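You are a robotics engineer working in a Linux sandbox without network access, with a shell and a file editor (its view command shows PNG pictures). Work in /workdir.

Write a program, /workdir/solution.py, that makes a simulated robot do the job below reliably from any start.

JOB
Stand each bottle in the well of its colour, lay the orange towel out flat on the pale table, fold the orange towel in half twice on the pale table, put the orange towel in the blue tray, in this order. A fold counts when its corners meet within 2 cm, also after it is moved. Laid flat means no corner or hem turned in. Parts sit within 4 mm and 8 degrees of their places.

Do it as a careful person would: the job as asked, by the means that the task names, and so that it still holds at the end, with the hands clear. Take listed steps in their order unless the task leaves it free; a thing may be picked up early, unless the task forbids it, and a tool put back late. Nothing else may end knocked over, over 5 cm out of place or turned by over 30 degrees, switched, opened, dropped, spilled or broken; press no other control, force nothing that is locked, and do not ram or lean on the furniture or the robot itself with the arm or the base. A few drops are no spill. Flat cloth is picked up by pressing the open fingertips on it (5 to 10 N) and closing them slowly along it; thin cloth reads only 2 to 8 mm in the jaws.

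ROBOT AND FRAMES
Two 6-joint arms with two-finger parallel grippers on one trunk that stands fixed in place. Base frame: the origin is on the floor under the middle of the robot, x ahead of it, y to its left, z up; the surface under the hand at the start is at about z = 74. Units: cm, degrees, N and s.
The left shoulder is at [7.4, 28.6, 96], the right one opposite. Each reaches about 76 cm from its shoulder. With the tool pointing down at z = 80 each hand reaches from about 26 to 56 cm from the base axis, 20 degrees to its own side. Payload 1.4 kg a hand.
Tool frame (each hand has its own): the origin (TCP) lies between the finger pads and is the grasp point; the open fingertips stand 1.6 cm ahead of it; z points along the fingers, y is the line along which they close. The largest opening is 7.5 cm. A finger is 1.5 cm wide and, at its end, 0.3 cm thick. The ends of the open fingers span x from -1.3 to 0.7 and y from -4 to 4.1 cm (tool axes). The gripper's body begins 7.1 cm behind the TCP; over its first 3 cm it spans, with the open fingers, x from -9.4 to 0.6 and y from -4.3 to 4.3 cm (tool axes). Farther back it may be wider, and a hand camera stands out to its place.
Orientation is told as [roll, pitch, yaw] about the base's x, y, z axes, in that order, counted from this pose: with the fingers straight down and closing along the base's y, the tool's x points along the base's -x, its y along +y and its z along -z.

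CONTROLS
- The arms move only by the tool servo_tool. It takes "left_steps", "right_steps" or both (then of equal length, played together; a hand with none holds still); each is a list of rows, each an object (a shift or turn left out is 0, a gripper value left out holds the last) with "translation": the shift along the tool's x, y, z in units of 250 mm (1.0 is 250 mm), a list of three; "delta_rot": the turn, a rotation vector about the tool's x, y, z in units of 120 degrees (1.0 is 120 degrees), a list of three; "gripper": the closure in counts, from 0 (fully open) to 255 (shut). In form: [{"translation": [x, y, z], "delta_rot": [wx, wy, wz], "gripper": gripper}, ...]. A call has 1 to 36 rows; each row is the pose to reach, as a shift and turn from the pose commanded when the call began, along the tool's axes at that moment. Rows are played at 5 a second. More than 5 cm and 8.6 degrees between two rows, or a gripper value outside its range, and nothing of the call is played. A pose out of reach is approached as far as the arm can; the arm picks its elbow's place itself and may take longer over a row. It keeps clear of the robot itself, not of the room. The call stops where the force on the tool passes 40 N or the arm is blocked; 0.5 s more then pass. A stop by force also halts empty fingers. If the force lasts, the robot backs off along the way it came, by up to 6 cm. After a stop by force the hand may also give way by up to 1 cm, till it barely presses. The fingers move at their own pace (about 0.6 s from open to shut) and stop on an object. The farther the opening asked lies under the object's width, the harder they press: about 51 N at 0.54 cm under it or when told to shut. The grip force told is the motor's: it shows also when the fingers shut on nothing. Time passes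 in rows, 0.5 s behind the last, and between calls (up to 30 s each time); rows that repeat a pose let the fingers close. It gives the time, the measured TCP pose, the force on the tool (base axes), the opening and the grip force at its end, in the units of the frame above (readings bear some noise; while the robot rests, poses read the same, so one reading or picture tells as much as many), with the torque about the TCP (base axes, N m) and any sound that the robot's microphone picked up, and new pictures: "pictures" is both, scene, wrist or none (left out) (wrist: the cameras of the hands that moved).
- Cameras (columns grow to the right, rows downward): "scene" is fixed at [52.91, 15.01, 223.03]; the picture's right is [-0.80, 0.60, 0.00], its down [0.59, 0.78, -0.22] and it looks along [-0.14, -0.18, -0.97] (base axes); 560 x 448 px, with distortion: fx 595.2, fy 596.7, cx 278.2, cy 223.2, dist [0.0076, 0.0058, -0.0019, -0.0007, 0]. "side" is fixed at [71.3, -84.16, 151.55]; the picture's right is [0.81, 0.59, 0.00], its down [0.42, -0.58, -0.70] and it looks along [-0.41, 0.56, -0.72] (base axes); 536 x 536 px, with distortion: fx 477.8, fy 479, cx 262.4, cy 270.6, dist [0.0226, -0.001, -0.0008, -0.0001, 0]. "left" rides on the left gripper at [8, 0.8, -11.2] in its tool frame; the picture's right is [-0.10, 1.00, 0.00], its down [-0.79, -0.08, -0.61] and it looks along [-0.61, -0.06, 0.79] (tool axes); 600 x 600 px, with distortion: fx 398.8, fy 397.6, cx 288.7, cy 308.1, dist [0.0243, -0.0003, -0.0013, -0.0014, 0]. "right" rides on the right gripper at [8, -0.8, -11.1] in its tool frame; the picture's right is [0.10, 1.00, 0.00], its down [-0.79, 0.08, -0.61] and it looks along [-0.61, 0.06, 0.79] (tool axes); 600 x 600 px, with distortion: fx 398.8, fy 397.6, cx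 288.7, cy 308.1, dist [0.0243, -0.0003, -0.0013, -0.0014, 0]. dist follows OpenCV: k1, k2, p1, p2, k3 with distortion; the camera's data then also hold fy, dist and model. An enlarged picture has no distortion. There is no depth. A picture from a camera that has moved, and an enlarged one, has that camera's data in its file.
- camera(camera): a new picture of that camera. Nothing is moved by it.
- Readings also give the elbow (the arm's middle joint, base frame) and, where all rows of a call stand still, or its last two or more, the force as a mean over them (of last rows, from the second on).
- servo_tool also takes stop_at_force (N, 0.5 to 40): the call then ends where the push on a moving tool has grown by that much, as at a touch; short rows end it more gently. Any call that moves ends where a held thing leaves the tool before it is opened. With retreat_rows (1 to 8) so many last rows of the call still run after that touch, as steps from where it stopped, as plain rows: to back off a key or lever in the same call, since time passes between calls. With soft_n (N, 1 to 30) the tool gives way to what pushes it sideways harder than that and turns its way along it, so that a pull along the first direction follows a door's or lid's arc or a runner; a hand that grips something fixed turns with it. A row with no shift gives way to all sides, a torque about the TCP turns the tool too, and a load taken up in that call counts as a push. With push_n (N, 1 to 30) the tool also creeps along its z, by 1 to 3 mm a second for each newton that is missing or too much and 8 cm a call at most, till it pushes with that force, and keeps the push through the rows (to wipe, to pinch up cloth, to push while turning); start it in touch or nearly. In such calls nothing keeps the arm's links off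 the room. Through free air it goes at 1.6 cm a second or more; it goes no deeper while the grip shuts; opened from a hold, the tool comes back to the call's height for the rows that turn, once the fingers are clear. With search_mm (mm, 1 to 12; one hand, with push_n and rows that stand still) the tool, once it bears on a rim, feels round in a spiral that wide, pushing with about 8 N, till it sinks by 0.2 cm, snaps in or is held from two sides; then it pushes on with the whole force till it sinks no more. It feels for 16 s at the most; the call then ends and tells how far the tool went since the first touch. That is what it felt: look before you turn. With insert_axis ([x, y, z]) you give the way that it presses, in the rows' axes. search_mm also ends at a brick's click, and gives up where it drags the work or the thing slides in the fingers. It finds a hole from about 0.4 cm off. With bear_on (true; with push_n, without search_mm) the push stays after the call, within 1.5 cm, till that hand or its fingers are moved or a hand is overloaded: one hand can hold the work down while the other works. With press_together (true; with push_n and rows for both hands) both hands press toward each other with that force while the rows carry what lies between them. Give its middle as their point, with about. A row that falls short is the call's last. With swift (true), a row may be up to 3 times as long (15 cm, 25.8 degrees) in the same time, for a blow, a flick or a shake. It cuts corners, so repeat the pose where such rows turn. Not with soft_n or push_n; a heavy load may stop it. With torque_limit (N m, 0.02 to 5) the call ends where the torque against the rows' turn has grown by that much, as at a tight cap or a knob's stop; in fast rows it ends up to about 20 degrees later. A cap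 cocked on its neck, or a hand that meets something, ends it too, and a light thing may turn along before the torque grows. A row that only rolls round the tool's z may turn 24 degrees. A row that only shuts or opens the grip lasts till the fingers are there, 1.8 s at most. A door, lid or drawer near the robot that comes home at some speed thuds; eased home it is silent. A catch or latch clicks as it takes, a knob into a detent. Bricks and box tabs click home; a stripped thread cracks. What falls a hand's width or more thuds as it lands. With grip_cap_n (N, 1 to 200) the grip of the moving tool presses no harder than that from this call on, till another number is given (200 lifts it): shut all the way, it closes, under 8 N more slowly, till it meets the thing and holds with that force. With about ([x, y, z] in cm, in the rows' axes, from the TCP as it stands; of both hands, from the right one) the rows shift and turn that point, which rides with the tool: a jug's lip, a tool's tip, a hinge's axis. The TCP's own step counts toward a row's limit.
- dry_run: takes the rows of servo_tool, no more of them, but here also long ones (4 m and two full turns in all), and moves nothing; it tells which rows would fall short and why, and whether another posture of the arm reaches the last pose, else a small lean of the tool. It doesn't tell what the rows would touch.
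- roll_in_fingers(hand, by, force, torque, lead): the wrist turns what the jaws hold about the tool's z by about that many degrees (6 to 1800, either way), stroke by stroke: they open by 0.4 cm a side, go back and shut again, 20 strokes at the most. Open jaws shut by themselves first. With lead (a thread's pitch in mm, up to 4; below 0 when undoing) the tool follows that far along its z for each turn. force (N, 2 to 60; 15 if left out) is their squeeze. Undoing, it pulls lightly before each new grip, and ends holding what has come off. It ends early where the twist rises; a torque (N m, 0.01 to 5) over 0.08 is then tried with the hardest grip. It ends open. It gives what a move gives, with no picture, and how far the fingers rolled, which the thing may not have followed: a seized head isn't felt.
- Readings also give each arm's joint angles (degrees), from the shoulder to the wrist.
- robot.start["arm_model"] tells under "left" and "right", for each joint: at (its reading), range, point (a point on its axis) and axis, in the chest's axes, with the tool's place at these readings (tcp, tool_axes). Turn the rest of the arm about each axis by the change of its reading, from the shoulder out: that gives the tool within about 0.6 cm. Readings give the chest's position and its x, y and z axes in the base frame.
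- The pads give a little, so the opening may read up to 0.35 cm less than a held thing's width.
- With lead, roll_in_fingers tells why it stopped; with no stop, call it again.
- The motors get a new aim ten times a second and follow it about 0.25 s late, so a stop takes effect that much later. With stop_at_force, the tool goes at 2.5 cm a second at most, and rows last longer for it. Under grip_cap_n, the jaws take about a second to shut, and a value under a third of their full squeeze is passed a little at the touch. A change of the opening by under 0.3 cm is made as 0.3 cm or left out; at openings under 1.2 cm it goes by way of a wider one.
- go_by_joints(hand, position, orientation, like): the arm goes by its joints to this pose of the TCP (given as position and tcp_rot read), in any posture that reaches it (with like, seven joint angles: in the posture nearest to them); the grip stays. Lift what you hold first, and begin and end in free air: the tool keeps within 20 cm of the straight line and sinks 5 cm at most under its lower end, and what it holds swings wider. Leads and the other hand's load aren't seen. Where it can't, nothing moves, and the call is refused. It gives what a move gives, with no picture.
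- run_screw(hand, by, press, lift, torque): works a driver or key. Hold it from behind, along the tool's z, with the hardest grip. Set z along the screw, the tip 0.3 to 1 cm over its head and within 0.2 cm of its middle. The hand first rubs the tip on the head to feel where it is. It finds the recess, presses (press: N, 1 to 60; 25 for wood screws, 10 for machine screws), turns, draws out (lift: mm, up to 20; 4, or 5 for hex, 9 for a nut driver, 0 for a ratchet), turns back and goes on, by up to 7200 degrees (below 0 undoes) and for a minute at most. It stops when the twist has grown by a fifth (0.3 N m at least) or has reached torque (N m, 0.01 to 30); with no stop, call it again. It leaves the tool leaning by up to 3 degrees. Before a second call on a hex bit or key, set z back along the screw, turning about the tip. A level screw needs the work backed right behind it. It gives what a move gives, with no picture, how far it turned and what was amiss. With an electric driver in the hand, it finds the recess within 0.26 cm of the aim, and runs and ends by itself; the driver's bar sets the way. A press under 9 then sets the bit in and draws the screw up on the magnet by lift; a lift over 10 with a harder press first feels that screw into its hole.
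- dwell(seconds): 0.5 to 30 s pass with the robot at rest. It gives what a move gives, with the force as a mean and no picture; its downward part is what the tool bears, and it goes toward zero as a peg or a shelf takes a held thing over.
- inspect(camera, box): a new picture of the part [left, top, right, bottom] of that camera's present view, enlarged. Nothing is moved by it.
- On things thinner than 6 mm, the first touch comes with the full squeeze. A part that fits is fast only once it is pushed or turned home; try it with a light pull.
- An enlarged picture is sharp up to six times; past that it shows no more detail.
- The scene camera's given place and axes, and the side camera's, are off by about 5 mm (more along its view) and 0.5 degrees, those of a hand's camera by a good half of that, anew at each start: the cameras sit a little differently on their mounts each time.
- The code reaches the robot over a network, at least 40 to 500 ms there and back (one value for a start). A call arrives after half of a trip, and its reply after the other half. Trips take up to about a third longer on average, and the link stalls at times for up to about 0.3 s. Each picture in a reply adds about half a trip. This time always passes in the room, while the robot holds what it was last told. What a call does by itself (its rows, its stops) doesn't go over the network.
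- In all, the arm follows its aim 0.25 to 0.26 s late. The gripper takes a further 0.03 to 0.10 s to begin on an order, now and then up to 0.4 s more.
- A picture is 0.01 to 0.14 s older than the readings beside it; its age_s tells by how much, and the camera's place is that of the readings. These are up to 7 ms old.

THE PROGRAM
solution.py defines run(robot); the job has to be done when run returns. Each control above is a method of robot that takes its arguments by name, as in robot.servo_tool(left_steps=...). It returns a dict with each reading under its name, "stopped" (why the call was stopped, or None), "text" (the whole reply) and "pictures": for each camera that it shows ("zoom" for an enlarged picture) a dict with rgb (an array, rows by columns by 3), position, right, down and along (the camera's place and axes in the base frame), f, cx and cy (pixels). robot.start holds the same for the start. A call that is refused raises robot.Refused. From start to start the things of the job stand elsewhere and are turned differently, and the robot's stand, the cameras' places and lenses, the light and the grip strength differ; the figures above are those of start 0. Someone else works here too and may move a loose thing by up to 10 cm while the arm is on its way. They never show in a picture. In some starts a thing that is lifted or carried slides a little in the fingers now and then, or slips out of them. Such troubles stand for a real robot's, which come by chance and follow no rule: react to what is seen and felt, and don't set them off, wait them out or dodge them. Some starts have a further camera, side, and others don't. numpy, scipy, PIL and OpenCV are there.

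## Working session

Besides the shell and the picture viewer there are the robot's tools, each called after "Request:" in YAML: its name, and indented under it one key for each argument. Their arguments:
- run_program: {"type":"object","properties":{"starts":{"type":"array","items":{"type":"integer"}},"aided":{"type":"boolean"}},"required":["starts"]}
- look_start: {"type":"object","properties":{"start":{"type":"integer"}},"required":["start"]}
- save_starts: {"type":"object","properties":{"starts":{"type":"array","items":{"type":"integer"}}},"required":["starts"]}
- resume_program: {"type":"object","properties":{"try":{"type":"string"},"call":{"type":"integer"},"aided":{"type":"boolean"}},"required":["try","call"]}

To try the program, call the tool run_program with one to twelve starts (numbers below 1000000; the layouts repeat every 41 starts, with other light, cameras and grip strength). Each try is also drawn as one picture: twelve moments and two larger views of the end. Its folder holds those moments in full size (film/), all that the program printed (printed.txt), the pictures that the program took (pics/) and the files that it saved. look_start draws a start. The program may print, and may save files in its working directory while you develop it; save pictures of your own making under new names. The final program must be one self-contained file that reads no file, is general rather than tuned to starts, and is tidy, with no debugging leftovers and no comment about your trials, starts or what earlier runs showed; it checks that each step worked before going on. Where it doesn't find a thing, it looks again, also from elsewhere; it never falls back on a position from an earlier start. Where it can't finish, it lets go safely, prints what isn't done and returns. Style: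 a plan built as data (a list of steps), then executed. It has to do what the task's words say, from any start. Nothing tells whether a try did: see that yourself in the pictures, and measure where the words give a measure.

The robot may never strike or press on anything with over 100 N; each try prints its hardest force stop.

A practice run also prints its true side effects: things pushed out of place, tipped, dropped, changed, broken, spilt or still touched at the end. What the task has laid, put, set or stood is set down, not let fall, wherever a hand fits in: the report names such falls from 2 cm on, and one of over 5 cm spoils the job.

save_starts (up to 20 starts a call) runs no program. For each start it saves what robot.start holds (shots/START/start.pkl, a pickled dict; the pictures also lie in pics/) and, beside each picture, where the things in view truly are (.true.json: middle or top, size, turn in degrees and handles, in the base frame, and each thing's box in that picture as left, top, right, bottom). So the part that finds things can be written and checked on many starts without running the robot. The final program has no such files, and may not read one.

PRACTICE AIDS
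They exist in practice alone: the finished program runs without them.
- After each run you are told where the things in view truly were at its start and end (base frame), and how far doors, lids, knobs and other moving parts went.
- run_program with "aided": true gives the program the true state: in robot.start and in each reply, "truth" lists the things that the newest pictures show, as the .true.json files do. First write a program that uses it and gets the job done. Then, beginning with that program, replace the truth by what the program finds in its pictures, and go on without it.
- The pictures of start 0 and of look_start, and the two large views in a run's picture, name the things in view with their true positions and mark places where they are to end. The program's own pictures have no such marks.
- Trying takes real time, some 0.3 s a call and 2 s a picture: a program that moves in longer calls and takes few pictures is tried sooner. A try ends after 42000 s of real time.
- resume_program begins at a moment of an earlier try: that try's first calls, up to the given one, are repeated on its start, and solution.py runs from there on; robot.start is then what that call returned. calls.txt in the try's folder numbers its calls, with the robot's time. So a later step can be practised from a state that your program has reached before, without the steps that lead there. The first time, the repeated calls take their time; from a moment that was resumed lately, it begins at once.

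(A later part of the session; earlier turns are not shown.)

View /workdir/viz/a.jpg

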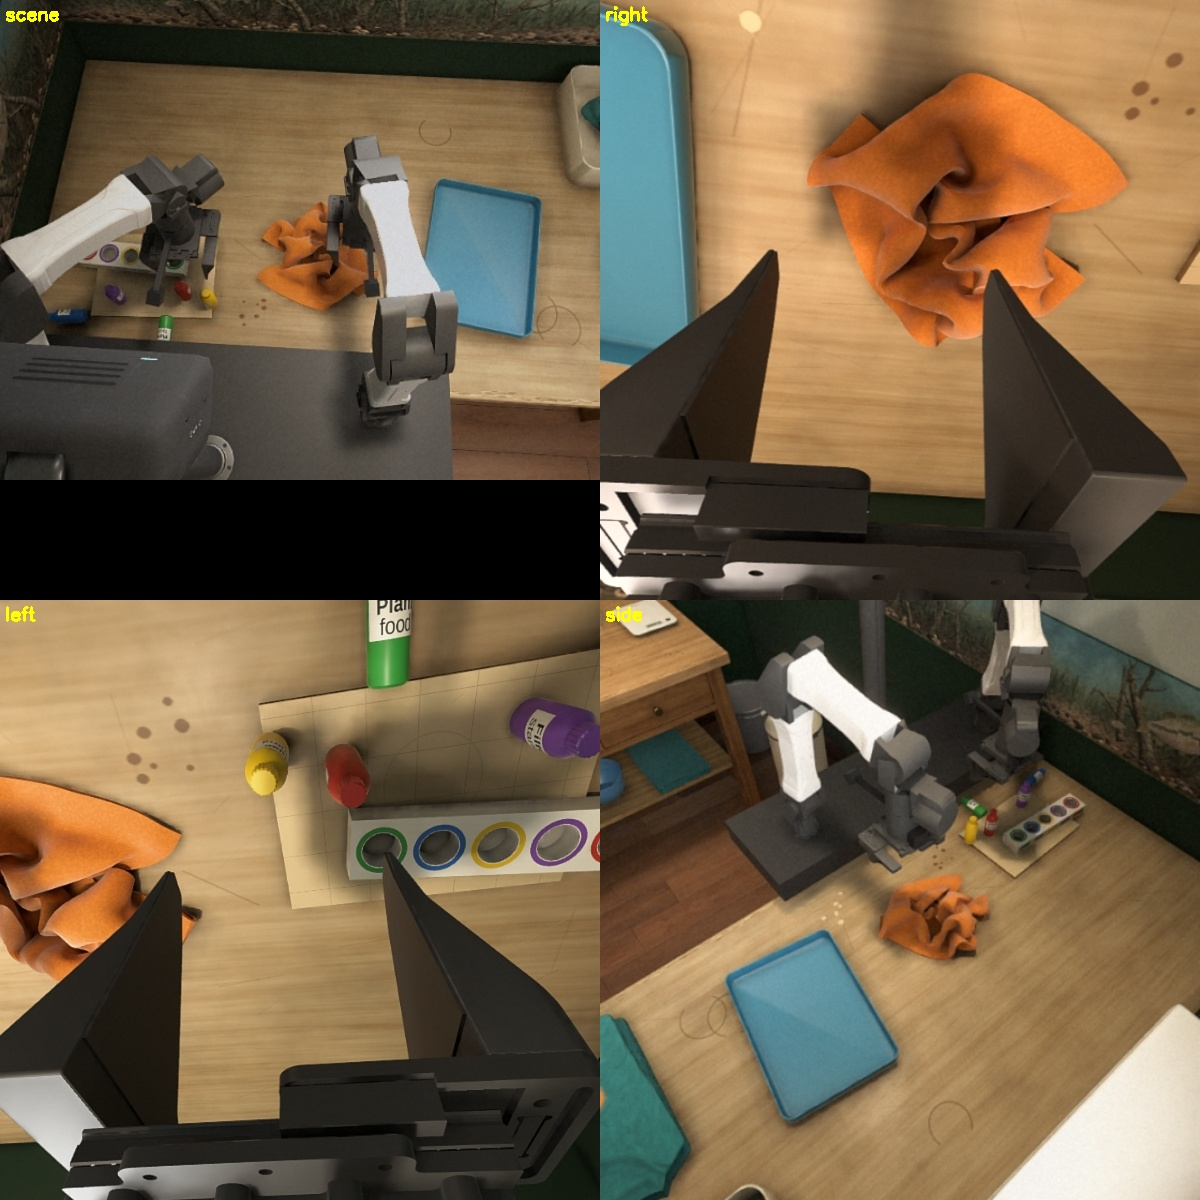

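```bash
cd /workdir; sed -i "s/b=re.search(r'\\\\\[(\\\\d+) \\\\d+s\\\\\] STEP fold',log);b=int(b\[1\]) if b else 9999/b=9999/" dev/x6.py; grep -c "b=9999" dev/x6.py; python3 dev/x6.py 059 12,15 6 300
```

```text
1
28
```

View /workdir/viz/a.jpg

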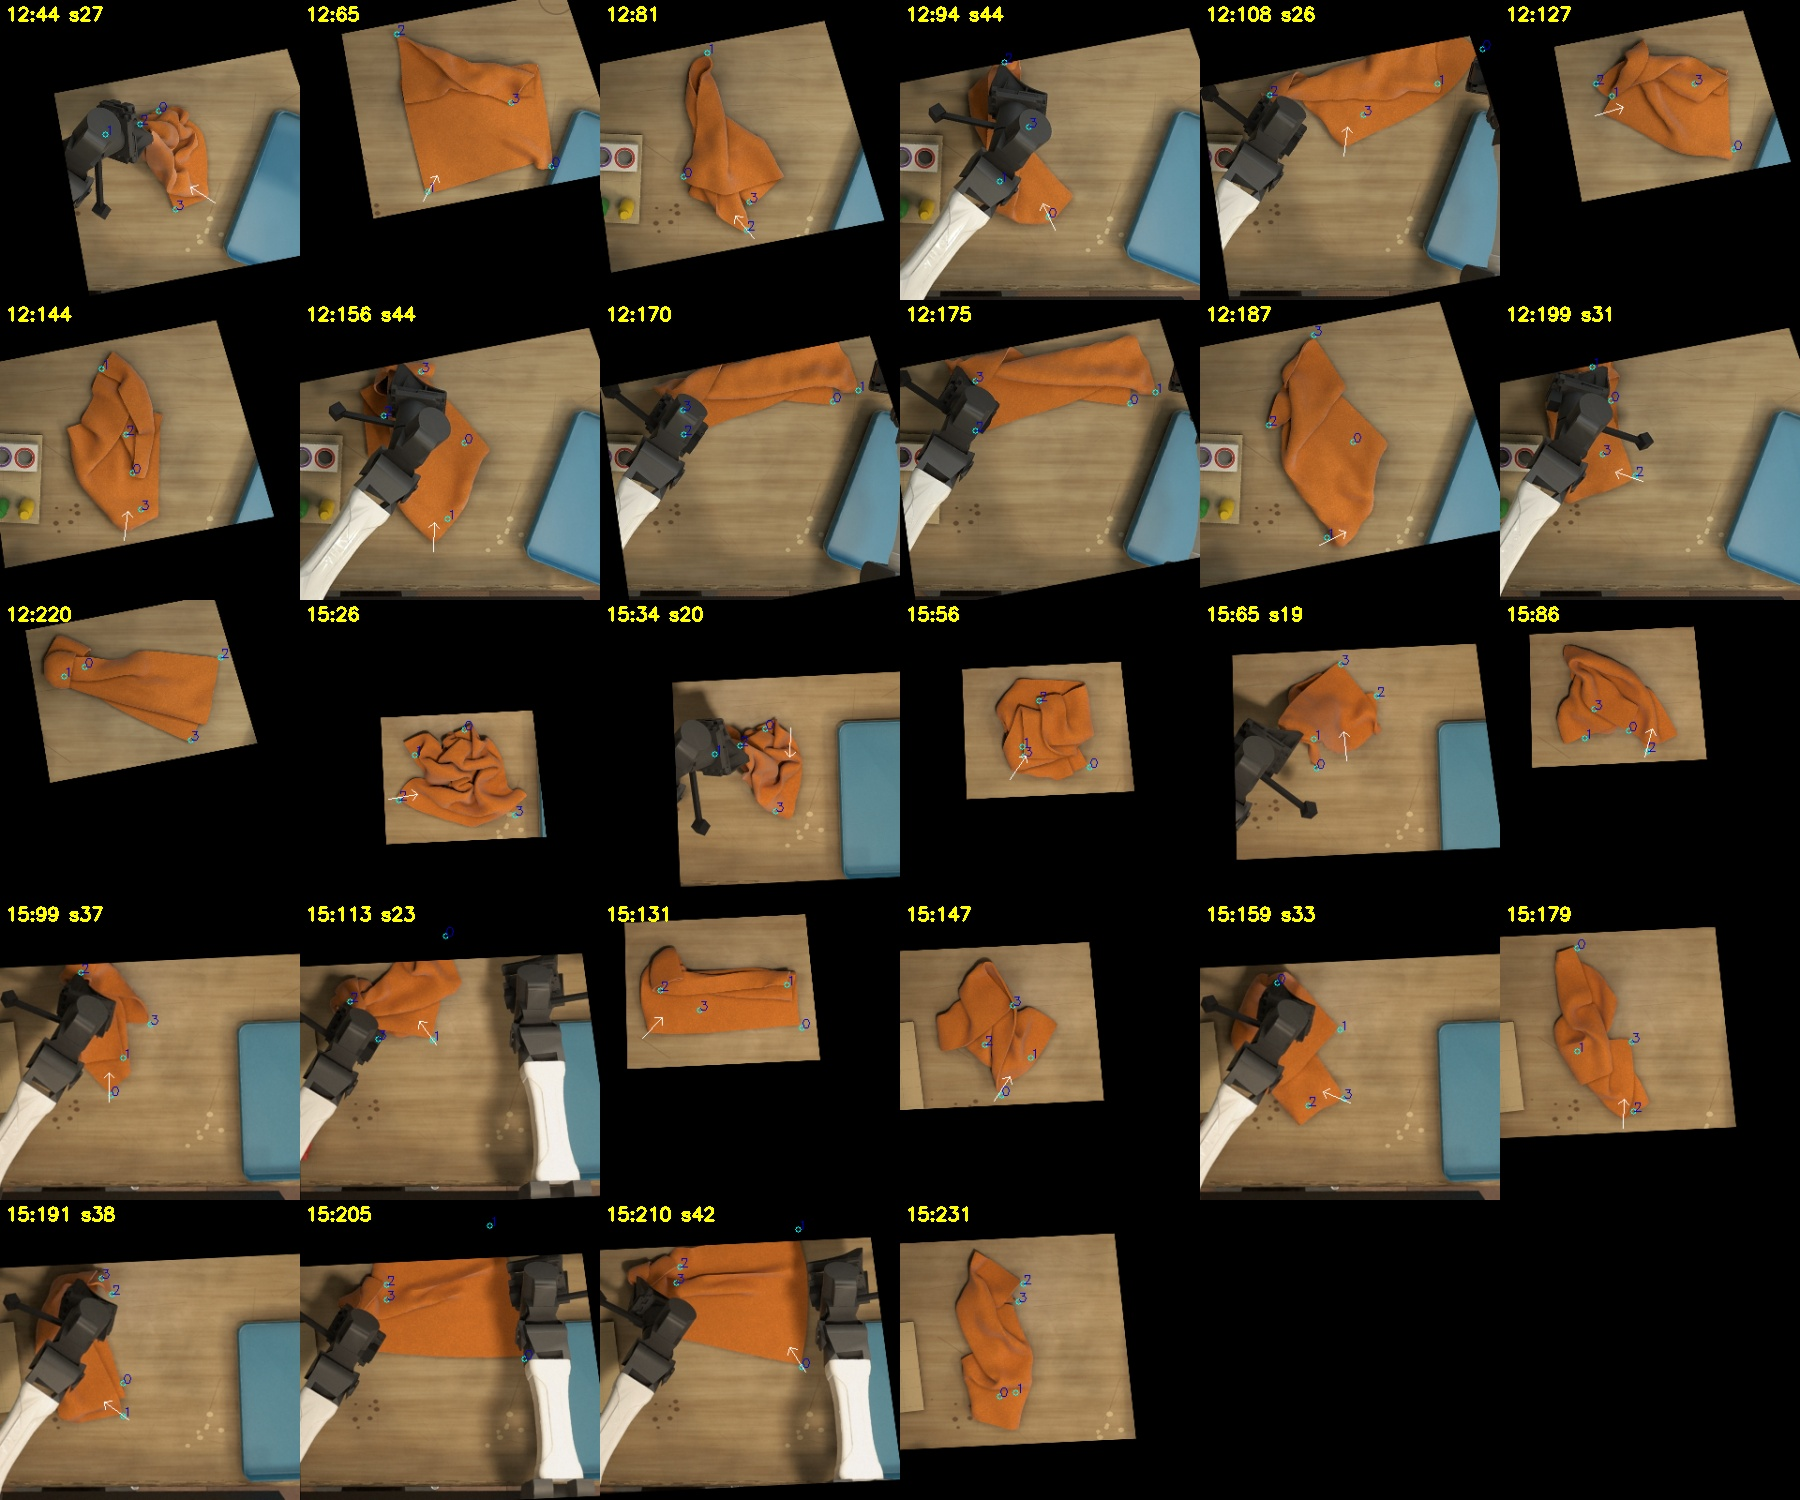

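```bash
cd /workdir
cat dev/w1.py | head -120; cat > /tmp/k.py <<'EOF'
import sys;sys.path.insert(0,'/workdir/dev')
from sol import *
for x,y in ((40,-20),(40,-5),(46,-20),(46,-12),(46,-5),(52,-12)):
  print('hang',x,y)
  for hand in HANDS:
    b=np.arange(-150,151,10)
    for lean,h,name in ((90,16,'grasp'),(80,14,'grasp'),(100,20,'grasp'),(90,35,'grasp')):
        P=Pose(np.tile([x,y,74+h],(len(b),1)).astype(float),attitude(b,lean))
        ok=(joint_slack(inverse(hand,P))>5)&(clearance(hand,P,[],7.5)>1)
        print('  ',hand,name,lean,h,b[ok])
    for d in (22,):
      for lean in (45,60):
        R=attitude(b,lean);P=Pose(np.array([x,y,74+16])-d*heading(b)-R@[8,0,-11.2],R)
        ok=(joint_slack(inverse(hand,P))>5)&(clearance(hand,P,[],7.5)>1)
        print('  ',hand,'look',d,lean,b[ok])
    for H in (62,66):
        R=turn_by(TILTS)@attitude(-90*HANDS[hand]);P=tip_pose([x,y,74+H],R);ok=joint_slack(inverse(hand,P))>8
        print('  ',hand,'hold',H,ok.sum(),ok.any() and (TILTS[ok][norm(TILTS[ok]).argmin()],R[ok][:,2,2].min().round(2)))
EOF
python3 /tmp/k.py
```

```text
# offline: towel motions with ideal perception
import sys,time,os; sys.path.insert(0,'/workdir/dev');os.chdir('/tmp')
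from b1 import *
from v import views
def sheet(pose,l,w):
    r=placed(pose,rectangle(l,w));P=np.vstack([np.linspace(a,b,int(norm(a-b)*4),endpoint=False) for a,b in zip(r,np.roll(r,-1,0))]);return Outline(P,np.ones(len(P),bool))
v=[v for v in views('006_start7') if v.n==26][0];heap=find_towel(v,lambda P:P[:,0]<0)
S={}
sol.VERBOSE=os.environ.get("V")
sol.survey_towel=lambda rig,room,h=0:(raise_hands(rig,room.obstacles()),clear_view(rig,WORK_AREA.points(),room.obstacles()))
sol.confirm_towel=lambda *a:0;sol.survey_tray=lambda *a:0
sol.find_far_edge=lambda o,near,w:Pose(placed(near,[44 if w==TOWEL_WIDTH else 39 if near.R[0,0]<0 else 30,0,0]),near.R)
sol.find_crease=lambda *a:np.zeros(2);sol.find_towel=lambda *a:room.towel
_carry=sol.carry
def carry2(rig,st,ob,*a,**k):
    if 'stop_at_force' in k:
        t,f=st[0];m=(t['left'].p+t['right'].p)/2;sp=next(S['spans']);st=[({h:Pose(m+unit(p.p-m)*sp/2,p.R) for h,p in t.items()},f)]
    _carry(rig,st,ob,*a,**k)
sol.carry=carry2
_sl=sol.slide_towel
def sl(rig,room,now,t,p,h):
    _sl(rig,room,now,t,p,h);room.towel=sheet(Pose(placed(lane,[16.3,0,0]),lane.R),44.8,29.3)
sol.slide_towel=sl
Rig.look=lambda s,p:None
sol.PICS=False
for s in map(int,sys.argv[1:]) if sys.argv[1:] else range(30):
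    room=true_room(s);room.bottles={c:room.over_well(c,-WELL_DEPTH) for c in COLOURS};F=Fake(s);rig=Rig(F)
    room.tray=frame(room.tray.p,(bearing(room.tray.R[:,0])+90)%180-90);out=[];t0=time.time()
    def do(n,f):
        if os.environ.get('ONLY') and n not in os.environ['ONLY'].split(','): return
        try: sol.survey_towel(rig,room);f()
        except Trouble as e: out.append((n,str(e)))
    by=0 if spare_room(room)>3.6 else next((by for by in (3, 4.5, 6, 7.5, 9) if spare_room(room, by) > 4.3), 10)
    if by: do('push',lambda:push_tray(rig,room,by));room.tray=shifted(room.tray,-by*room.tray.R[:,1])
    gap,lane=plan_lane(room.obstacles())
    room.towel=heap._replace(points=heap.points-heap.points.mean(0)+at_height(common.truth(s)['orange towel']['centre'],74))
    def diamond(p,f): return sheet(frame(placed(lane,p)+7*heading(bearing(lane.R[:,0])+f),bearing(lane.R[:,0])+f+45),10,10)
    sol.find_towel=lambda *a:next(seq,room.towel);seq=iter([]);S['spans']=iter([18]);keep=room.towel
    do('short',lambda:flatten_towel(rig,room))
    room.towel=sheet(frame(placed(lane,[36,-8,0]),30),20,20);room.laid=shake_out;do('far',lambda:flatten_towel(rig,room))
    room.towel=diamond([5+s%4*5,-2+s%4*2,0],15);room.laid=trail_out
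    seq=iter([diamond([4+s%3*4,-3+s%3,0],15),diamond([13+s%2*4,-5,0],5)]);S['spans']=iter([47,26])
    do('shake',lambda:flatten_towel(rig,room));room.laid=None;seq=iter([])
    if next(S['spans'],0) and 'shake' in os.environ.get('ONLY','shake'): out.append('no crown')
    room.towel=sheet(Pose(placed(lane,[24,0,0]),lane.R),32,29.3)
    do('shake1',lambda:flatten_towel(rig,room))
    room.laid=shake_out;do('draw',lambda:flatten_towel(rig,room))
    room.towel=sheet(Pose(placed(lane,[20.2,0,0]),lane.R),44.8,29.8);do('fold1',lambda:halve_towel(rig,room))
    room.towel=sheet(Pose(placed(lane,[19,0,0]),lane.R),22.2,29.8);do('turn',lambda:turn_towel(rig,room))
    R=lane.R@turn('z',5)
    room.towel=sheet(Pose(placed(lane,[18.5,-0.5,0]),R),29.8,22.2);do('fold2',lambda:fold_towel(rig,room,SECOND_FOLD))
    room.towel=sheet(Pose(placed(lane,[26,0,0]),R),14.8,22.2);F.hold=1;do('put',lambda:put_in_tray(rig,room))
    if by: do('back',lambda:push_tray(rig,room,-by))
    print(s,by,'gap %.1f'%gap,lane.p[:2],bearing(lane.R[:,0]).round(),out,'%.0fs sim %.0fs cpu'%(F.t,time.time()-t0),flush=True)
hang 40 -20
   left grasp 90 16 [-120 -110 -100  -90  -80  -70  -60  -50  -40  -30  -20  -10    0   10]
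   left grasp 80 14 [-120 -110 -100  -90  -80  -70  -60  -50  -40  -30  -20  -10    0   10]
   left grasp 100 20 [-110 -100  -90  -80  -70  -60  -50  -40  -30  -20  -10    0]
   left grasp 90 35 [-120 -110 -100  -90  -80  -70  -60  -50  -40  -30  -20  -10    0   10]
   left look 22 45 [-110 -100  -90  -80  -70  -60  -50  -40  -30  -20  -10    0]
   left look 22 60 [-110 -100  -90  -80  -70  -60  -50  -40  -30  -20  -10    0]
   left hold 62 4 (array([-90., -45.,   0.]), np.float64(0.08))
   left hold 66 0 False
   right grasp 90 16 []
   right grasp 80 14 [-50 -40 -30 -20 -10   0  30  40  50  60  70  80]
   right grasp 100 20 []
   right grasp 90 35 [-30 -20 -10   0  10  20  30  40  50  60  70]
   right look 22 45 [-60 -50 -40 -30 -20 -10   0  10  20  30  40  50  60  70  80  90]
   right look 22 60 [-50 -40 -30 -20 -10   0  10  20  30  40  50  60  70  80]
   right hold 62 84 (array([  0., -75.,   0.]), np.float64(-0.28))
   right hold 66 58 (array([ 30., -75.,   0.]), np.float64(-0.18))
hang 40 -5
   left grasp 90 16 [-100  -90  -80  -70  -30  -20  -10    0   10]
   left grasp 80 14 [-120 -110 -100  -90  -80  -70  -60  -50  -40  -30  -20  -10    0   10   20]
   left grasp 100 20 []
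   left grasp 90 35 [-100  -90  -80  -70  -60  -50  -40  -30  -20  -10    0   10]
   left look 22 45 [-120 -110 -100  -90  -80  -70  -60  -50  -40  -30  -20  -10    0   10   20   30]
   left look 22 60 [-110 -100  -90  -80  -70  -60  -50  -40  -30  -20  -10    0   10   20]
   left hold 62 65 (array([-60., -60.,   0.]), np.float64(-0.24))
   left hold 66 30 (array([-45., -75., -30.]), np.float64(-0.09))
   right grasp 90 16 [-20 -10  90]
   right grasp 80 14 [-30 -20 -10   0  10  20  30  40  50  60  70  80  90 100]
   right grasp 100 20 []
   right grasp 90 35 [-20 -10   0  10  20  30  40  50  60  70  80  90]
   right look 22 45 [-40 -30 -20 -10   0  10  20  30  40  50  60  70  80  90 100 110 120]
   right look 22 60 [-30 -20 -10   0  10  20  30  40  50  60  70  80  90 100]
   right hold 62 92 (array([ 15., -75.,  15.]), np.float64(-0.3))
   right hold 66 49 (array([ 60., -60.,  15.]), np.float64(-0.2))
hang 46 -20
   left grasp 90 16 [-110 -100  -90  -80  -70  -60  -50  -40  -30  -20  -10    0   10]
   left grasp 80 14 [-110 -100  -90  -80  -70  -60  -50  -40  -30  -20  -10    0   10]
   left grasp 100 20 [-110 -100  -90  -80  -70  -60  -50  -40  -30  -20  -10    0   10]
   left grasp 90 35 [-110 -100  -90  -80  -70  -60  -50  -40  -30  -20  -10    0]
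   left look 22 45 [-100  -90  -80  -70  -60  -50  -40  -30  -20  -10]
   left look 22 60 [-100  -90  -80  -70  -60  -50  -40  -30  -20  -10    0]
   left hold 62 0 False
   left hold 66 0 False
   right grasp 90 16 [-40  70]
   right grasp 80 14 [-50 -40 -30 -20 -10   0  10  20  30  40  50  60  70  80]
   right grasp 100 20 []
   right grasp 90 35 [-40 -30 -20 -10   0  10  20  30  40  50  60  70]
   right look 22 45 [-60 -50 -40 -30 -20 -10   0  10  20  30  40  50  60  70  80  90]
   right look 22 60 [-50 -40 -30 -20 -10   0  10  20  30  40  50  60  70  80]
   right hold 62 84 (array([  0., -75.,   0.]), np.float64(-0.28))
   right hold 66 50 (array([-30., -75.,  15.]), np.float64(-0.17))
hang 46 -12
   left grasp 90 16 [-110 -100  -90  -80  -70  -60  -50  -40  -30  -20  -10    0   10   20]
   left grasp 80 14 [-110 -100  -90  -80  -70  -60  -50  -40  -30  -20  -10    0   10   20]
   left grasp 100 20 [-90 -80 -70 -60 -50 -40 -30 -20 -10   0]
   left grasp 90 35 [-110 -100  -90  -80  -70  -60  -50  -40  -30  -20  -10    0   10   20]
   left look 22 45 [-100  -90  -80  -70  -60  -50  -40  -30  -20  -10    0   10]
   left look 22 60 [-100  -90  -80  -70  -60  -50  -40  -30  -20  -10    0   10]
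   left hold 62 18 (array([-75., -60.,   0.]), np.float64(-0.03))
   left hold 66 1 (array([-45., -90., -30.]), np.float64(0.16))
   right grasp 90 16 [-30 -20  70  80]
   right grasp 80 14 [-40 -30 -20 -10   0  10  20  30  40  50  60  70  80  90]
   right grasp 100 20 []
   right grasp 90 35 [-30 -20 -10   0  10  20  30  40  50  60  70  80]
   right look 22 45 [-50 -40 -30 -20 -10   0  10  20  30  40  50  60  70  80  90 100]
   right look 22 60 [-40 -30 -20 -10   0  10  20  30  40  50  60  70  80  90]
   right hold 62 83 (array([  0., -75.,  15.]), np.float64(-0.28))
   right hold 66 47 (array([ 45., -75.,   0.]), np.float64(-0.09))
hang 46 -5
   left grasp 90 16 [-100  -90  -80  -70  -60  -50  -40  -30  -20  -10    0   10   20]
   left grasp 80 14 [-110 -100  -90  -80  -70  -60  -50  -40  -30  -20  -10    0   10   20   30]
   left grasp 100 20 []
   left grasp 90 35 [-100  -90  -80  -70  -60  -50  -40  -30  -20  -10    0   10   20]
   left look 22 45 [-110 -100  -90  -80  -70  -60  -50  -40  -30  -20  -10    0   10   20]
   left look 22 60 [-100  -90  -80  -70  -60  -50  -40  -30  -20  -10    0   10   20]
   left hold 62 39 (array([-45., -75.,   0.]), np.float64(-0.09))
   left hold 66 16 (array([-75., -60.,   0.]), np.float64(-0.03))
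   right grasp 90 16 [-30 -20 -10   0  60  70  80  90]
   right grasp 80 14 [-40 -30 -20 -10   0  10  20  30  40  50  60  70  80  90 100]
   right grasp 100 20 []
   right grasp 90 35 [-30 -20 -10   0  10  20  30  40  50  60  70  80  90]
   right look 22 45 [-40 -30 -20 -10   0  10  20  30  40  50  60  70  80  90 100 110]
   right look 22 60 [-40 -30 -20 -10   0  10  20  30  40  50  60  70  80  90 100]
   right hold 62 69 (array([ 30., -75.,   0.]), np.float64(-0.27))
   right hold 66 36 (array([ 45., -75.,  15.]), np.float64(-0.09))
hang 52 -12
   left grasp 90 16 [-110 -100  -90  -80  -70  -60  -50  -40  -30  -20  -10    0   10   20]
   left grasp 80 14 [-100  -90  -80  -70  -60  -50  -40  -30  -20  -10    0   10   20]
   left grasp 100 20 [-100  -90  -80  -70  -60  -50  -40  -30  -20  -10    0   10   20]
   left grasp 90 35 [-100  -90  -80  -70  -60  -50  -40  -30  -20  -10    0   10   20]
   left look 22 45 [-90 -80 -70 -60 -50 -40 -30 -20 -10   0  10]
   left look 22 60 [-90 -80 -70 -60 -50 -40 -30 -20 -10   0  10]
   left hold 62 2 (array([-45., -90., -15.]), np.float64(0.16))
   left hold 66 0 False
   right grasp 90 16 [-40 -30 -20 -10   0  10  30  40  50  60  70  80]
   right grasp 80 14 [-50 -40 -30 -20 -10   0  10  20  30  40  50  60  70  80  90]
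   right grasp 100 20 []
   right grasp 90 35 [-40 -30 -20 -10   0  10  20  30  40  50  60  70  80]
   right look 22 45 [-50 -40 -30 -20 -10   0  10  20  30  40  50  60  70  80  90]
   right look 22 60 [-40 -30 -20 -10   0  10  20  30  40  50  60  70  80  90]
   right hold 62 59 (array([ 30., -75.,   0.]), np.float64(-0.25))
   right hold 66 33 (array([  0., -90.,   0.]), np.float64(-0.03))
```

```bash
cd /workdir && cp -r src src_bak059 && cat > /tmp/e.py <<'EOF'
import sys;sys.path.insert(0,'/workdir/dev')
from ed import *
sub('p1_base','''    def point(self, pixels, z):
        ray = at_height(pixels, 1) @ np.linalg.inv(self.K).T @ self.pose.R.T
''','''    def ray(self, pixels):
        return at_height(pixels, 1) @ np.linalg.inv(self.K).T @ self.pose.R.T

    def point(self, pixels, z):
        ray = self.ray(pixels)
''')
sub('p3_calibrate','''        rig.travel({hand: [Pose(at_height(shoulder(hand) + (reach + 2 * again)
                                          * heading(-side * swing), z),
                                attitude(-side * swing, lean) @ turn("z", -side * spin))]
                    for hand, side in HANDS.items()}, opening=0.0, rest=1)
''','''        approach(rig, {hand: Pose(at_height(shoulder(hand) + (reach + 2 * again)
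                                            * heading(-side * inward), z),
                                  attitude(-side * inward, lean) @ turn("z", -side * spin))
                       for hand, side in HANDS.items()}, [], opening=0.0, rest=1)
''')
sub('p3_calibrate','(reach, swing, z, lean, spin)','(reach, inward, z, lean, spin)')
sub('p2_reach','(-10, -55, 135, -60, 0, 0)','(-6, -55, 135, -60, 0, 0)')
fn('p7_cloth','station','''
def station(yaws, line, ahead, height, span, splay, freedom, lean=0.0):
    """Hands over a line on the table; splay turns their jaws toward the corners' diagonals.

    ahead and height are for both hands alike, or else pairs for the left and the right one.
    """
    places = dict(zip(HANDS, np.transpose(np.broadcast_arrays(ahead, [span / 2, -span / 2], height))))
    return {hand: Pose(placed(line, places[hand]),
                       line.R @ turn("y", -lean) @ attitude(yaw + HANDS[hand] * splay))
            for hand, yaw in yaws.items()}, freedom
''')
sub('p6_towel_see','def edge_between(','''def sight_lowest(view, top):
    """The line of sight to the lowest point of the towel, which hangs from top."""
    column = np.vstack([at_height(top + circle(14), z) for z in (TABLE_Z + 5, top[2])])
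    mask = coloured(view, "orange") & hull_mask(view.rgb.shape, view.pixel(column))
    parts = patches(morph(mask, cv2.MORPH_OPEN, 3), 1500)
    if not parts:
        raise Trouble("the hanging towel is not in sight")
    rays = unit(view.ray(np.argwhere(parts[0])[:, ::-1]))
    dbg_lowest(view, mask, unit(rays[rays[:, 2] < rays[:, 2].min() + 0.015].mean(0)))  #dbg
    return view.pose.p, unit(rays[rays[:, 2] < rays[:, 2].min() + 0.015].mean(0))


def nearest_points(first, second):
    """The point on each of two lines where they pass each other."""
    (a, u), (b, v) = first, second
    along = np.linalg.lstsq(np.c_[u, -v], b - a, rcond=None)[0]
    return a + along[0] * u, b + along[1] * v


def edge_between(''')
for n in ('show_neighbour','trail','show_crown','trail_out','take_tips'): fn('p8_towel',n,'')
fn('p8_towel','take_tip','''
def take_tip(rig, room, lane, hands, tips, depth=4.3):
    """Pinch up the first of these tips that is in reach; gives the hand and its yaw to the cloth."""
    for tip, hand in itertools.product(tips, hands):
        later = Pose(placed(lane, [15, 12 * HANDS[hand], 10]), lane.R @ turn("z", -18 * HANDS[hand]))
        for pinch in tip_pinches(room.towel, tip, depth + 0.5 * (room.misses % 3)):
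            then = {hand: joined(later, inverted(frame(pinch.anchor, pinch.inward)))}
            cost, poses = plan_pinches(rig, {hand: pinch}, room.obstacles(), 12, then)
            dbg("tip", hand, pinch.anchor, round(pinch.inward), cost)  #dbg
            if np.isfinite(cost):
                hover(rig, poses, room.obstacles(), pinch.opening)
                room.misses += 1
                pinch_cloth(rig, {hand: pinch}, poses)
                room.misses = 0
                return hand, yaw_to_cloth(pinch, poses[hand])
    raise Trouble("no tip of the towel is in reach")


# Cloth that was caught from below leaves the jaws sideways, and so toward the other hand.
SIDEWAYS = {"left": -90, "right": 90}
HANG_HEIGHT = 63.0


def hang(rig, room, lane, hand):
    """Let the towel hang from one hand alone, high over the lane."""
    other = opposite(hand)
    if other in holding(rig):
        rig.set_jaws([other], FULL_OPENING, rest=2)
    raise_hands(rig, room.obstacles(), [other])
    make_way(rig, other, room.obstacles() + [hanging_room(rig, hand)])
    heights = np.linspace(rig.arms[hand].tip[2] - TABLE_Z, HANG_HEIGHT, 3)[1:]
    carry(rig, [station({hand: SIDEWAYS[hand]}, lane, 17, height, 12, 0, 60) for height in heights],
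          room.obstacles(), speed=18)


def hanging_room(rig, hand):
    return Box(frame(rig.arms[hand].tip - 28 * UP, 0), 16 * UP, 9.0)


def level_pose(rig, hand, point, back, obstacles, apart):
    """A pose in which a nearly level hand faces a point, turned from its present way by about apart."""
    yaw, lean = combinations(range(-120, 121, 10), (65, 72, 80, 88))
    poses = Pose(point - back * heading(yaw), attitude(yaw, lean))
    now = bearing(point - rig.arms[hand].pose.p)
    cost = ((abs(wrapped(yaw - now)) - apart) / 15) ** 2 + ((lean - 86 + back) / 12) ** 2
    for pose in (poses, shifted(poses, -4 * heading(yaw) - 2 * UP)):
        cost += awkwardness(rig, hand, pose, obstacles + [PLATE_BERTH], FULL_OPENING)
    dbg("level pose", hand, point, yaw[cost.argmin()], lean[cost.argmin()], cost.min())  #dbg
    if np.isinf(cost.min()):
        raise Trouble("the hanging towel's end is out of reach")
    return chosen(poses, cost.argmin())


def find_lowest(rig, room, hand):
    """The lowest point of the hanging towel, as a hand's camera sees it from two sides at its level."""
    top, obstacles = rig.arms[opposite(hand)].tip, room.obstacles()
    lowest, earlier = top - 49 * UP, None
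    for _ in range(5):
        pose = level_pose(rig, hand, at_height(top, max(lowest[2], TABLE_Z + 9) + 4), 14, obstacles,
                          45 if earlier else 0)
        approach(rig, {hand: pose}, obstacles + [hanging_room(rig, opposite(hand))],
                 opening=FULL_OPENING, rest=1)
        sight = sight_lowest(rig.hand_view(hand), top)
        lowest, other = nearest_points(sight, earlier or (top, UP))
        dbg("lowest", lowest - top, other - top, sight[1]); dbg("     ", *_true_towel())  #dbg
        if earlier and norm(lowest - other) < 1 and norm((lowest - top)[:2]) < 12:
            return (lowest + other) / 2
        lowest, earlier = nearest_points(sight, (top, UP))[0], sight if abs(sight[1][2]) < 0.2 else None
    raise Trouble("the hanging towel's end cannot be made out")


def catch_lowest(rig, room, hand):
    """Take the lowest point of the hanging towel, which is always a corner."""
    for attempt in range(3):
        lowest, start = find_lowest(rig, room, hand), rig.arms[hand].aim
        pose = level_pose(rig, hand, lowest + (1.7 + 0.6 * attempt) * UP, -0.3, room.obstacles(), 0)
        way = heading(bearing(pose.R[:, 2]))
        rig.go(hand, shifted(pose, -4 * way - 2.5 * UP), shifted(pose, -2 * UP), pose, speed=14)
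        if PICS: rig.hand_view(hand)  #dbg
        rig.set_jaws([hand], 0.0, rest=1)
        if PICS: rig.hand_view(hand); dbg("caught", hand_span(rig), *_true_towel())  #dbg
        if hand in holding(rig):
            return
        rig.go(hand, start, opening=FULL_OPENING)
    raise Trouble(f"the {hand} hand missed the hanging towel's end")


def tip_over(rig, room, lane, highs):
    """Hold the towel slanting up to each of these hands in turn, and level in between."""
    length = 0.93 * hand_span(rig)
    span = max(0.54 * length, 19)
    drop = np.sqrt(max(length ** 2 - span ** 2, 0))
    first, last = (station(SIDEWAYS, shifted(lane, HANDS[high] * (6 - span / 2) * lane.R[:, 1]), 15,
                           [HANG_HEIGHT - 4 - drop * (hand != high) for hand in HANDS], span, 0, 60)
                   for high in highs)
    level = station(SIDEWAYS, lane, 13, HANG_HEIGHT - 4 - drop / 2, max(length, span), 0, 60)
    carry(rig, [first, level], room.obstacles(), speed=18)  #dbg
    dbg_side(rig, 32)  #dbg
    carry(rig, [last], room.obstacles(), speed=18); dbg_side(rig, 32); return  #dbg
    carry(rig, [first, level, last], room.obstacles(), speed=18)
''')
fn('p8_towel','add_right_hand','''
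# Speed, rest and places (ahead, height) that lay a hanging towel away from the robot. Its free end
# has to touch down slowly and at a flat angle, or the hem gets tucked under.
LAYING_AWAY = [(12, 4, [(1.5, 45.5)]), (6, 0, [(3, 44.5), (18, 37.5)]), (15, 0, [(26, 28), (33, 17), (37, 5)])]


def exchange_corner(rig, room, lane):
    """From the ends of a diagonal, move the right hand to the corner under it; gives its yaw or None."""
    for speed, rest, places in LAYING_AWAY:
        carry(rig, [station(SIDEWAYS, lane, (9, ahead), (9, height + 1), 24, 0, 60) for ahead, height in places],
              room.obstacles(), speed=speed, rest=rest)
    let_go(rig, {"right": lane.R[:, 0]}, room.obstacles())
    spot = placed(lane, [8, -12, 0])
    for _ in range(2):
        rig.set_jaws(["right"], 5.0)
        raise_hands(rig, room.obstacles(), ["right"])
        clear_view(rig, spot + circle(12), room.obstacles(), ["right"])
        try:
            room.towel = find_towel(rig.look_around(spot, 26), partial(behind_arms, rig))
            dbg_side(rig)  #dbg
            rated = sorted((norm(corner.point - spot) / 2.5 + np.sqrt(min(corner.flaw, 25)), tuple(corner.point))
                           for corner in find_corners(room.towel) if norm(corner.point - spot) < 15)
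            return take_tip(rig, room, lane, ["right"], [tip for _, tip in rated[:2]])[1]
        except Trouble:
            dbg("added hand:", sys.exc_info()[1])  #dbg
            check_hold(rig, ["left"])
    return None
''')
fn('p8_towel','shake_out','''
def take_short_edge(rig, room, lane, unfolding):
    """Go from corner to corner of the crumpled towel, up to a short edge; gives the yaws and span."""
    corners = sorted(find_corners(room.towel), key=lambda corner: corner.flaw)
    tips = [corner.point for corner in corners] + list(room.towel.points[::30])
    # With both fingertips on the cloth, a pinch takes the top layer alone and so undoes folds.
    high, _ = take_tip(rig, room, lane, HANDS, tips, 7.2 if unfolding else 4.3)
    for _ in range(7):
        hang(rig, room, lane, high)
        catch_lowest(rig, room, opposite(high))
        diagonal = hand_span(rig) > 46.5
        highs = high, "right" if diagonal else opposite(high)
        tip_over(rig, room, lane, highs)
        high = highs[1]
        if diagonal:
            high, yaws = "left", dict(SIDEWAYS, right=exchange_corner(rig, room, lane))
            span = stretch(rig, room, lane, yaws) if yaws["right"] else 0
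            if 20.5 < span < 31.5:
                return yaws, span
    raise Trouble("no short edge of the towel came to hand")


def shake_out(rig, room, lane, yaws, span):
    """Lay the hanging towel away from the robot, so that its free end lies open."""
    for speed, rest, places in LAYING_AWAY:
        carry(rig, [station(yaws, lane, *place, span, 0, 60) for place in places], room.obstacles(),
              speed=speed, rest=rest)
    let_go(rig, dict.fromkeys(yaws, -lane.R[:, 0]), room.obstacles())
''')
sub('p8_towel','''        yaws, span = take_tips(rig, room, lane, last)
        lay_out = shake_out if 20.5 < span < 31.5 else trail_out
''','''        yaws, span = take_short_edge(rig, room, lane, last == "folded")
        lay_out = shake_out
''')
open('/workdir/src/dbg.py','a').write('''def dbg_lowest(view, mask, ray):
    im = view.rgb.copy(); im[morph(mask, cv2.MORPH_GRADIENT, 1) & mask] = (0, 255, 255)
    cv2.circle(im, tuple(int(v) for v in view.pixel(view.pose.p + 20 * ray)), 9, (255, 0, 255), 2)
    dbg_img('low', im[::-1, ::-1])
''')
s=open('/workdir/dev/build.py').read().replace("dbg_cap=dbg_hold=","_true_towel=tuple\\ndbg_lowest=dbg_cap=dbg_hold=");open('/workdir/dev/build.py','w').write(s)
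s=open('/workdir/dev/w1.py').read()
a=s.index("    sol.find_towel=lambda *a:next(seq");b=s.index("    room.towel=sheet(Pose(placed(lane,[24,0,0])")
s=s[:a]+'''    sol.find_towel=lambda *a:next(seq,room.towel)
    seq=iter([diamond([6+s%3*3,-14+s%4*2,0],45)]);S['spans']=iter([25]);S['L']=[50] if s%2 else [28+s%5*4,50]
    do('short',lambda:flatten_towel(rig,room))
    seq=iter([diamond([8,-12,0],45)]*2);S['spans']=iter([42,25]);S['L']=[30+s%5*3,44,50,48] if s%2 else [51,48]
    room.towel=sheet(frame(placed(lane,[36,-8,0]),30),20,20);room.laid=shake_out;do('far',lambda:flatten_towel(rig,room))
    room.laid=None;seq=iter([])
'''+s[b:]
s=s.replace("Rig.look=lambda","""_catch=sol.catch_lowest
def catch2(*a): _catch(*a);S['L'].pop(0)
sol.catch_lowest=catch2
Rig.hand_view=lambda r,h:r.arms[h].camera_pose(r.arms[h].read,r.arms[h].errors)
sol.sight_lowest=lambda cam,top:(cam.p,unit(top-S['L'][0]*UP+3*heading(s*77)-cam.p))
Rig.look=lambda""")
open('/workdir/dev/w1.py','w').write(s)
EOF
python3 /tmp/e.py && python3 dev/build.py tt && cat dev/w.sh && sed -n 1,60p dev/b1.py && V=1 ONLY=short python3 dev/w1.py 2 | cut -c1-200
```

```text
2577 lines
#!/bin/bash
export OMP_NUM_THREADS=1 OPENBLAS_NUM_THREADS=1; cd /workdir
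(python3 dev/w1.py $(seq 0 14) > /tmp/a.txt 2>&1 & python3 dev/w1.py $(seq 15 29) > /tmp/b.txt 2>&1; wait); cat /tmp/a.txt /tmp/b.txt | awk '/!!/{n++; if(n<=2)print; next}{if(n||$0!~/\[\]/)print;n=0}' | cut -c1-200
# offline: bottle plans from truth on all saved starts
import sys,time; sys.path.insert(0,'/workdir/dev')
from fake import *
import common
def true_room(s):
    T=common.truth(s);room=Room();h=T['white bottle holder']
    room.holder=Holder(frame(np.array(h['centre'])+1.4*UP,h['yaw']),dict(zip(COLOURS,WELLS)))
    b=T['small project board'];room.board=frame(at_height(b['centre'],74),b['yaw'])
    v=View.of(load(s)['pictures']['scene']);v.balance=WOOD/wood_grain(v)[2];room.wall=find_wall(v)
    t=T.get('blue tray') or T.get('towel tray')
    if t: room.tray=frame(at_height(t.get('centre',t.get('top')),74),t['yaw']+90)
    for c in COLOURS:
        t=T.get(c+' treatment bottle')
        if not t: continue
        if t['centre'][2]>77: room.bottles[c]=frame(at_height(t['centre'],74.9),0)
        else:
            d=t['yaw']+90
            if heading(d)@(np.array(t['centre'])-b['centre'])<0: d+=180
            room.bottles[c]=lying_pose(at_height(t['centre'],74),d)
    return room
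if __name__=='__main__':
    for s in map(int,sys.argv[1:]) if sys.argv[1:] else range(30):
        room=true_room(s);rig=Rig(Fake(s));out=[];t=time.time()
        for c in bottle_order(room):
            if c not in room.bottles: continue
            for k in range(4):
                if stands(room.bottles[c]):
                    places=stacked([room.over_well(c,-WELL_DEPTH,y) for y in YAWS])
                    cost,tr=plan_transfer(rig,room,c,range(-40,41,10),YAWS,4.4,places);tag='I'
                else:
                    cost,tr=plan_righting(rig,room,c);tag='S' if tr and stands(tr.place) else 'L'
                if np.isinf(cost): out.append('%s%s INF'%(tag,c[0]));break
                out.append('%s%s %.1f%s %d%s'%(tag,c[0],cost,'' if tr.hand=='left' else 'R',round(np.degrees(np.arccos(np.clip(-tr.grip.R[2,2],-1,1)))),'n' if tr.opening<4 else ''))
                room.bottles[c]=tr.place
                if tag=='I': break
        print(s,'wall %.0f'%room.wall.p[1],' | '.join(out),'%.1fs'%(time.time()-t))
tip left [ 33.21 -28.44  75.4 ] 13 2.8861709179877533
  carry [('l', array([ 41.18,  -8.2 , 107.64]), array([-30., -30.,  -0.]))] 0.7818627860427867
  carry [('l', array([ 41.18,  -8.2 , 137.  ]), array([-45., -75., -15.]))] 2.3089754848799977
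level pose right [41.18 -8.2  92.  ] 70.0 72.0 0.08213840563609952
lowest [ -2.85   0.62 -36.34] [  0.     0.   -36.34] [0.19 0.88 0.43]
     
level pose right [ 41.18  -8.2  104.66] 70.0 72.0 9.54381359734845e-07
lowest [ -2.85   0.62 -36.02] [  0.     0.   -36.02] [0.21 0.98 0.02]
     
level pose right [ 41.18  -8.2  104.99] 20.0 72.0 0.11065671421206855
lowest [ -2.7    1.32 -36.  ] [ -2.7    1.32 -36.  ] [0.89 0.45 0.01]
     
level pose right [ 38.48  -6.88 102.7 ] 30.0 88.0 0.02039008032852158
  carry [('l', array([ 39.18,  -8.06, 133.  ]), array([-15., -75., -45.])), ('r', array([ 37.86, -27.01, 107.32]), array([ 15., -45., -30.]))] 2.709645948350413
  carry [('l', array([ 37.88,   2.03, 120.16]), array([-15., -45., -15.])), ('r', array([ 35.65, -29.84, 120.16]), array([ -0., -45.,   0.]))] 1.1005998976124707
  carry [('l', array([ 39.67,  -1.08, 107.32]), array([-15., -30.,  -0.])), ('r', array([ 38.34, -20.03, 133.  ]), array([ 30., -60.,  15.]))] 1.5493690575577639
  carry [('r', array([ 40.34, -20.17, 135.  ]), array([ 45., -60.,  -0.]))] 1.6018992110982067
  carry [('r', array([ 40.34, -20.17, 137.  ]), array([ 15., -75.,  15.]))] 1.843806886734383
level pose left [ 40.34 -20.17  92.  ] -70.0 72.0 0.004365655415981303
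lowest [ -2.25  -0.54 -50.06] [  0.     0.   -50.06] [ 0.23 -0.97 -0.03]
     
level pose left [ 40.34 -20.17  90.94] -110.0 72.0 0.11086818665710058
lowest [ -2.7    1.32 -50.  ] [ -2.7    1.32 -50.  ] [-0.47 -0.88  0.01]
     
level pose left [ 37.64 -18.86  88.7 ] -120.0 80.0 0.536554146244099
  carry [('l', array([40.05,  4.33, 94.94]), array([-15.,  -0.,  -0.])), ('r', array([ 38.34, -20.03, 133.  ]), array([ 30., -60.,  15.]))] 1.9498028713635958
  carry [('l', array([ 38.35,   8.65, 113.97]), array([-15., -30., -15.])), ('r', array([ 35.19, -36.46, 113.97]), array([-15., -30.,  15.]))] 0.9512675060072799
  carry [('l', array([40.05,  4.33, 94.94]), array([  0., -15.,  -0.])), ('r', array([ 38.34, -20.03, 133.  ]), array([ -0., -75.,  30.]))] 1.466121704362822
  carry [('l', array([33.62, -1.66, 83.  ]), array([0., 0., 0.])), ('r', array([ 24.46, -25.08, 120.5 ]), array([ -0., -60.,  45.]))] 1.0883234953123284
  carry [('l', array([33.62, -1.66, 83.  ]), array([0., 0., 0.])), ('r', array([ 25.96, -25.18, 119.5 ]), array([ -0., -60.,  30.]))] 0.853370483503117
  carry [('l', array([33.62, -1.66, 83.  ]), array([0., 0., 0.])), ('r', array([ 40.92, -26.23, 112.5 ]), array([  0., -30.,  15.]))] 0.5491949615577093
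  carry [('l', array([33.62, -1.66, 83.  ]), array([0., 0., 0.])), ('r', array([ 48.9 , -26.78, 103.  ]), array([ -0., -30.,   0.]))] 0.2464651429561039
  carry [('l', array([33.62, -1.66, 83.  ]), array([0., 0., 0.])), ('r', array([ 55.88, -27.27,  92.  ]), array([ -0., -15.,  -0.]))] 0.15839577803438568
  carry [('l', array([33.62, -1.66, 83.  ]), array([0., 0., 0.])), ('r', array([ 59.87, -27.55,  80.  ]), array([ -0., -15.,  -0.]))] 0.08070822722719984
tip right [ 38.23 -21.    75.4 ] 42 0.5237163116627596
  carry [('l', array([36.36, -5.36, 98.  ]), array([-15., -15.,   0.])), ('r', array([ 35.18, -22.32,  98.  ]), array([ 15., -15.,  15.]))] 0.4824071470742918
  carry [('l', array([ 36.36,  -5.36, 116.  ]), array([-30., -30., -15.])), ('r', array([ 35.18, -22.32, 116.  ]), array([ 15., -45.,  15.]))] 0.9938610929667889
  carry [('l', array([ 36.64,  -1.37, 116.  ]), array([-30., -30.,  -0.])), ('r', array([ 34.9 , -26.31, 116.  ]), array([ -0., -45.,   0.]))] 0.7315201305690147
span 17 24.301696533411153
  carry [('l', array([ 26.14,  -0.98, 119.5 ]), array([-15., -45., -30.])), ('r', array([ 24.45, -25.23, 119.5 ]), array([  0., -60.,   0.]))] 1.409216970772197
  carry [('l', array([ 27.64,  -1.09, 118.5 ]), array([-30., -30., -15.])), ('r', array([ 25.95, -25.33, 118.5 ]), array([  0., -60.,   0.]))] 1.0442521885509106
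  carry [('l', array([ 42.6 ,  -2.13, 111.5 ]), array([-30., -30.,  -0.])), ('r', array([ 40.91, -26.38, 111.5 ]), array([ -0., -30.,   0.]))] 0.7451372511672764
  carry [('l', array([ 50.58,  -2.69, 102.  ]), array([-15., -30., -15.])), ('r', array([ 48.89, -26.93, 102.  ]), array([  0., -15.,  -0.]))] 0.443184351726476
  carry [('l', array([57.57, -3.18, 91.  ]), array([-15., -30., -15.])), ('r', array([ 55.87, -27.42,  91.  ]), array([  0., -15.,  -0.]))] 0.37136703776778807
  carry [('l', array([61.56, -3.46, 79.  ]), array([-15., -30., -15.])), ('r', array([ 59.86, -27.7 ,  79.  ]), array([  0., -15.,  -0.]))] 0.3683187430867207
LAID shake_out
2 0 gap 4.5 [ 23.8 -13. ] -4.0 [] 105s sim 2s cpu
```

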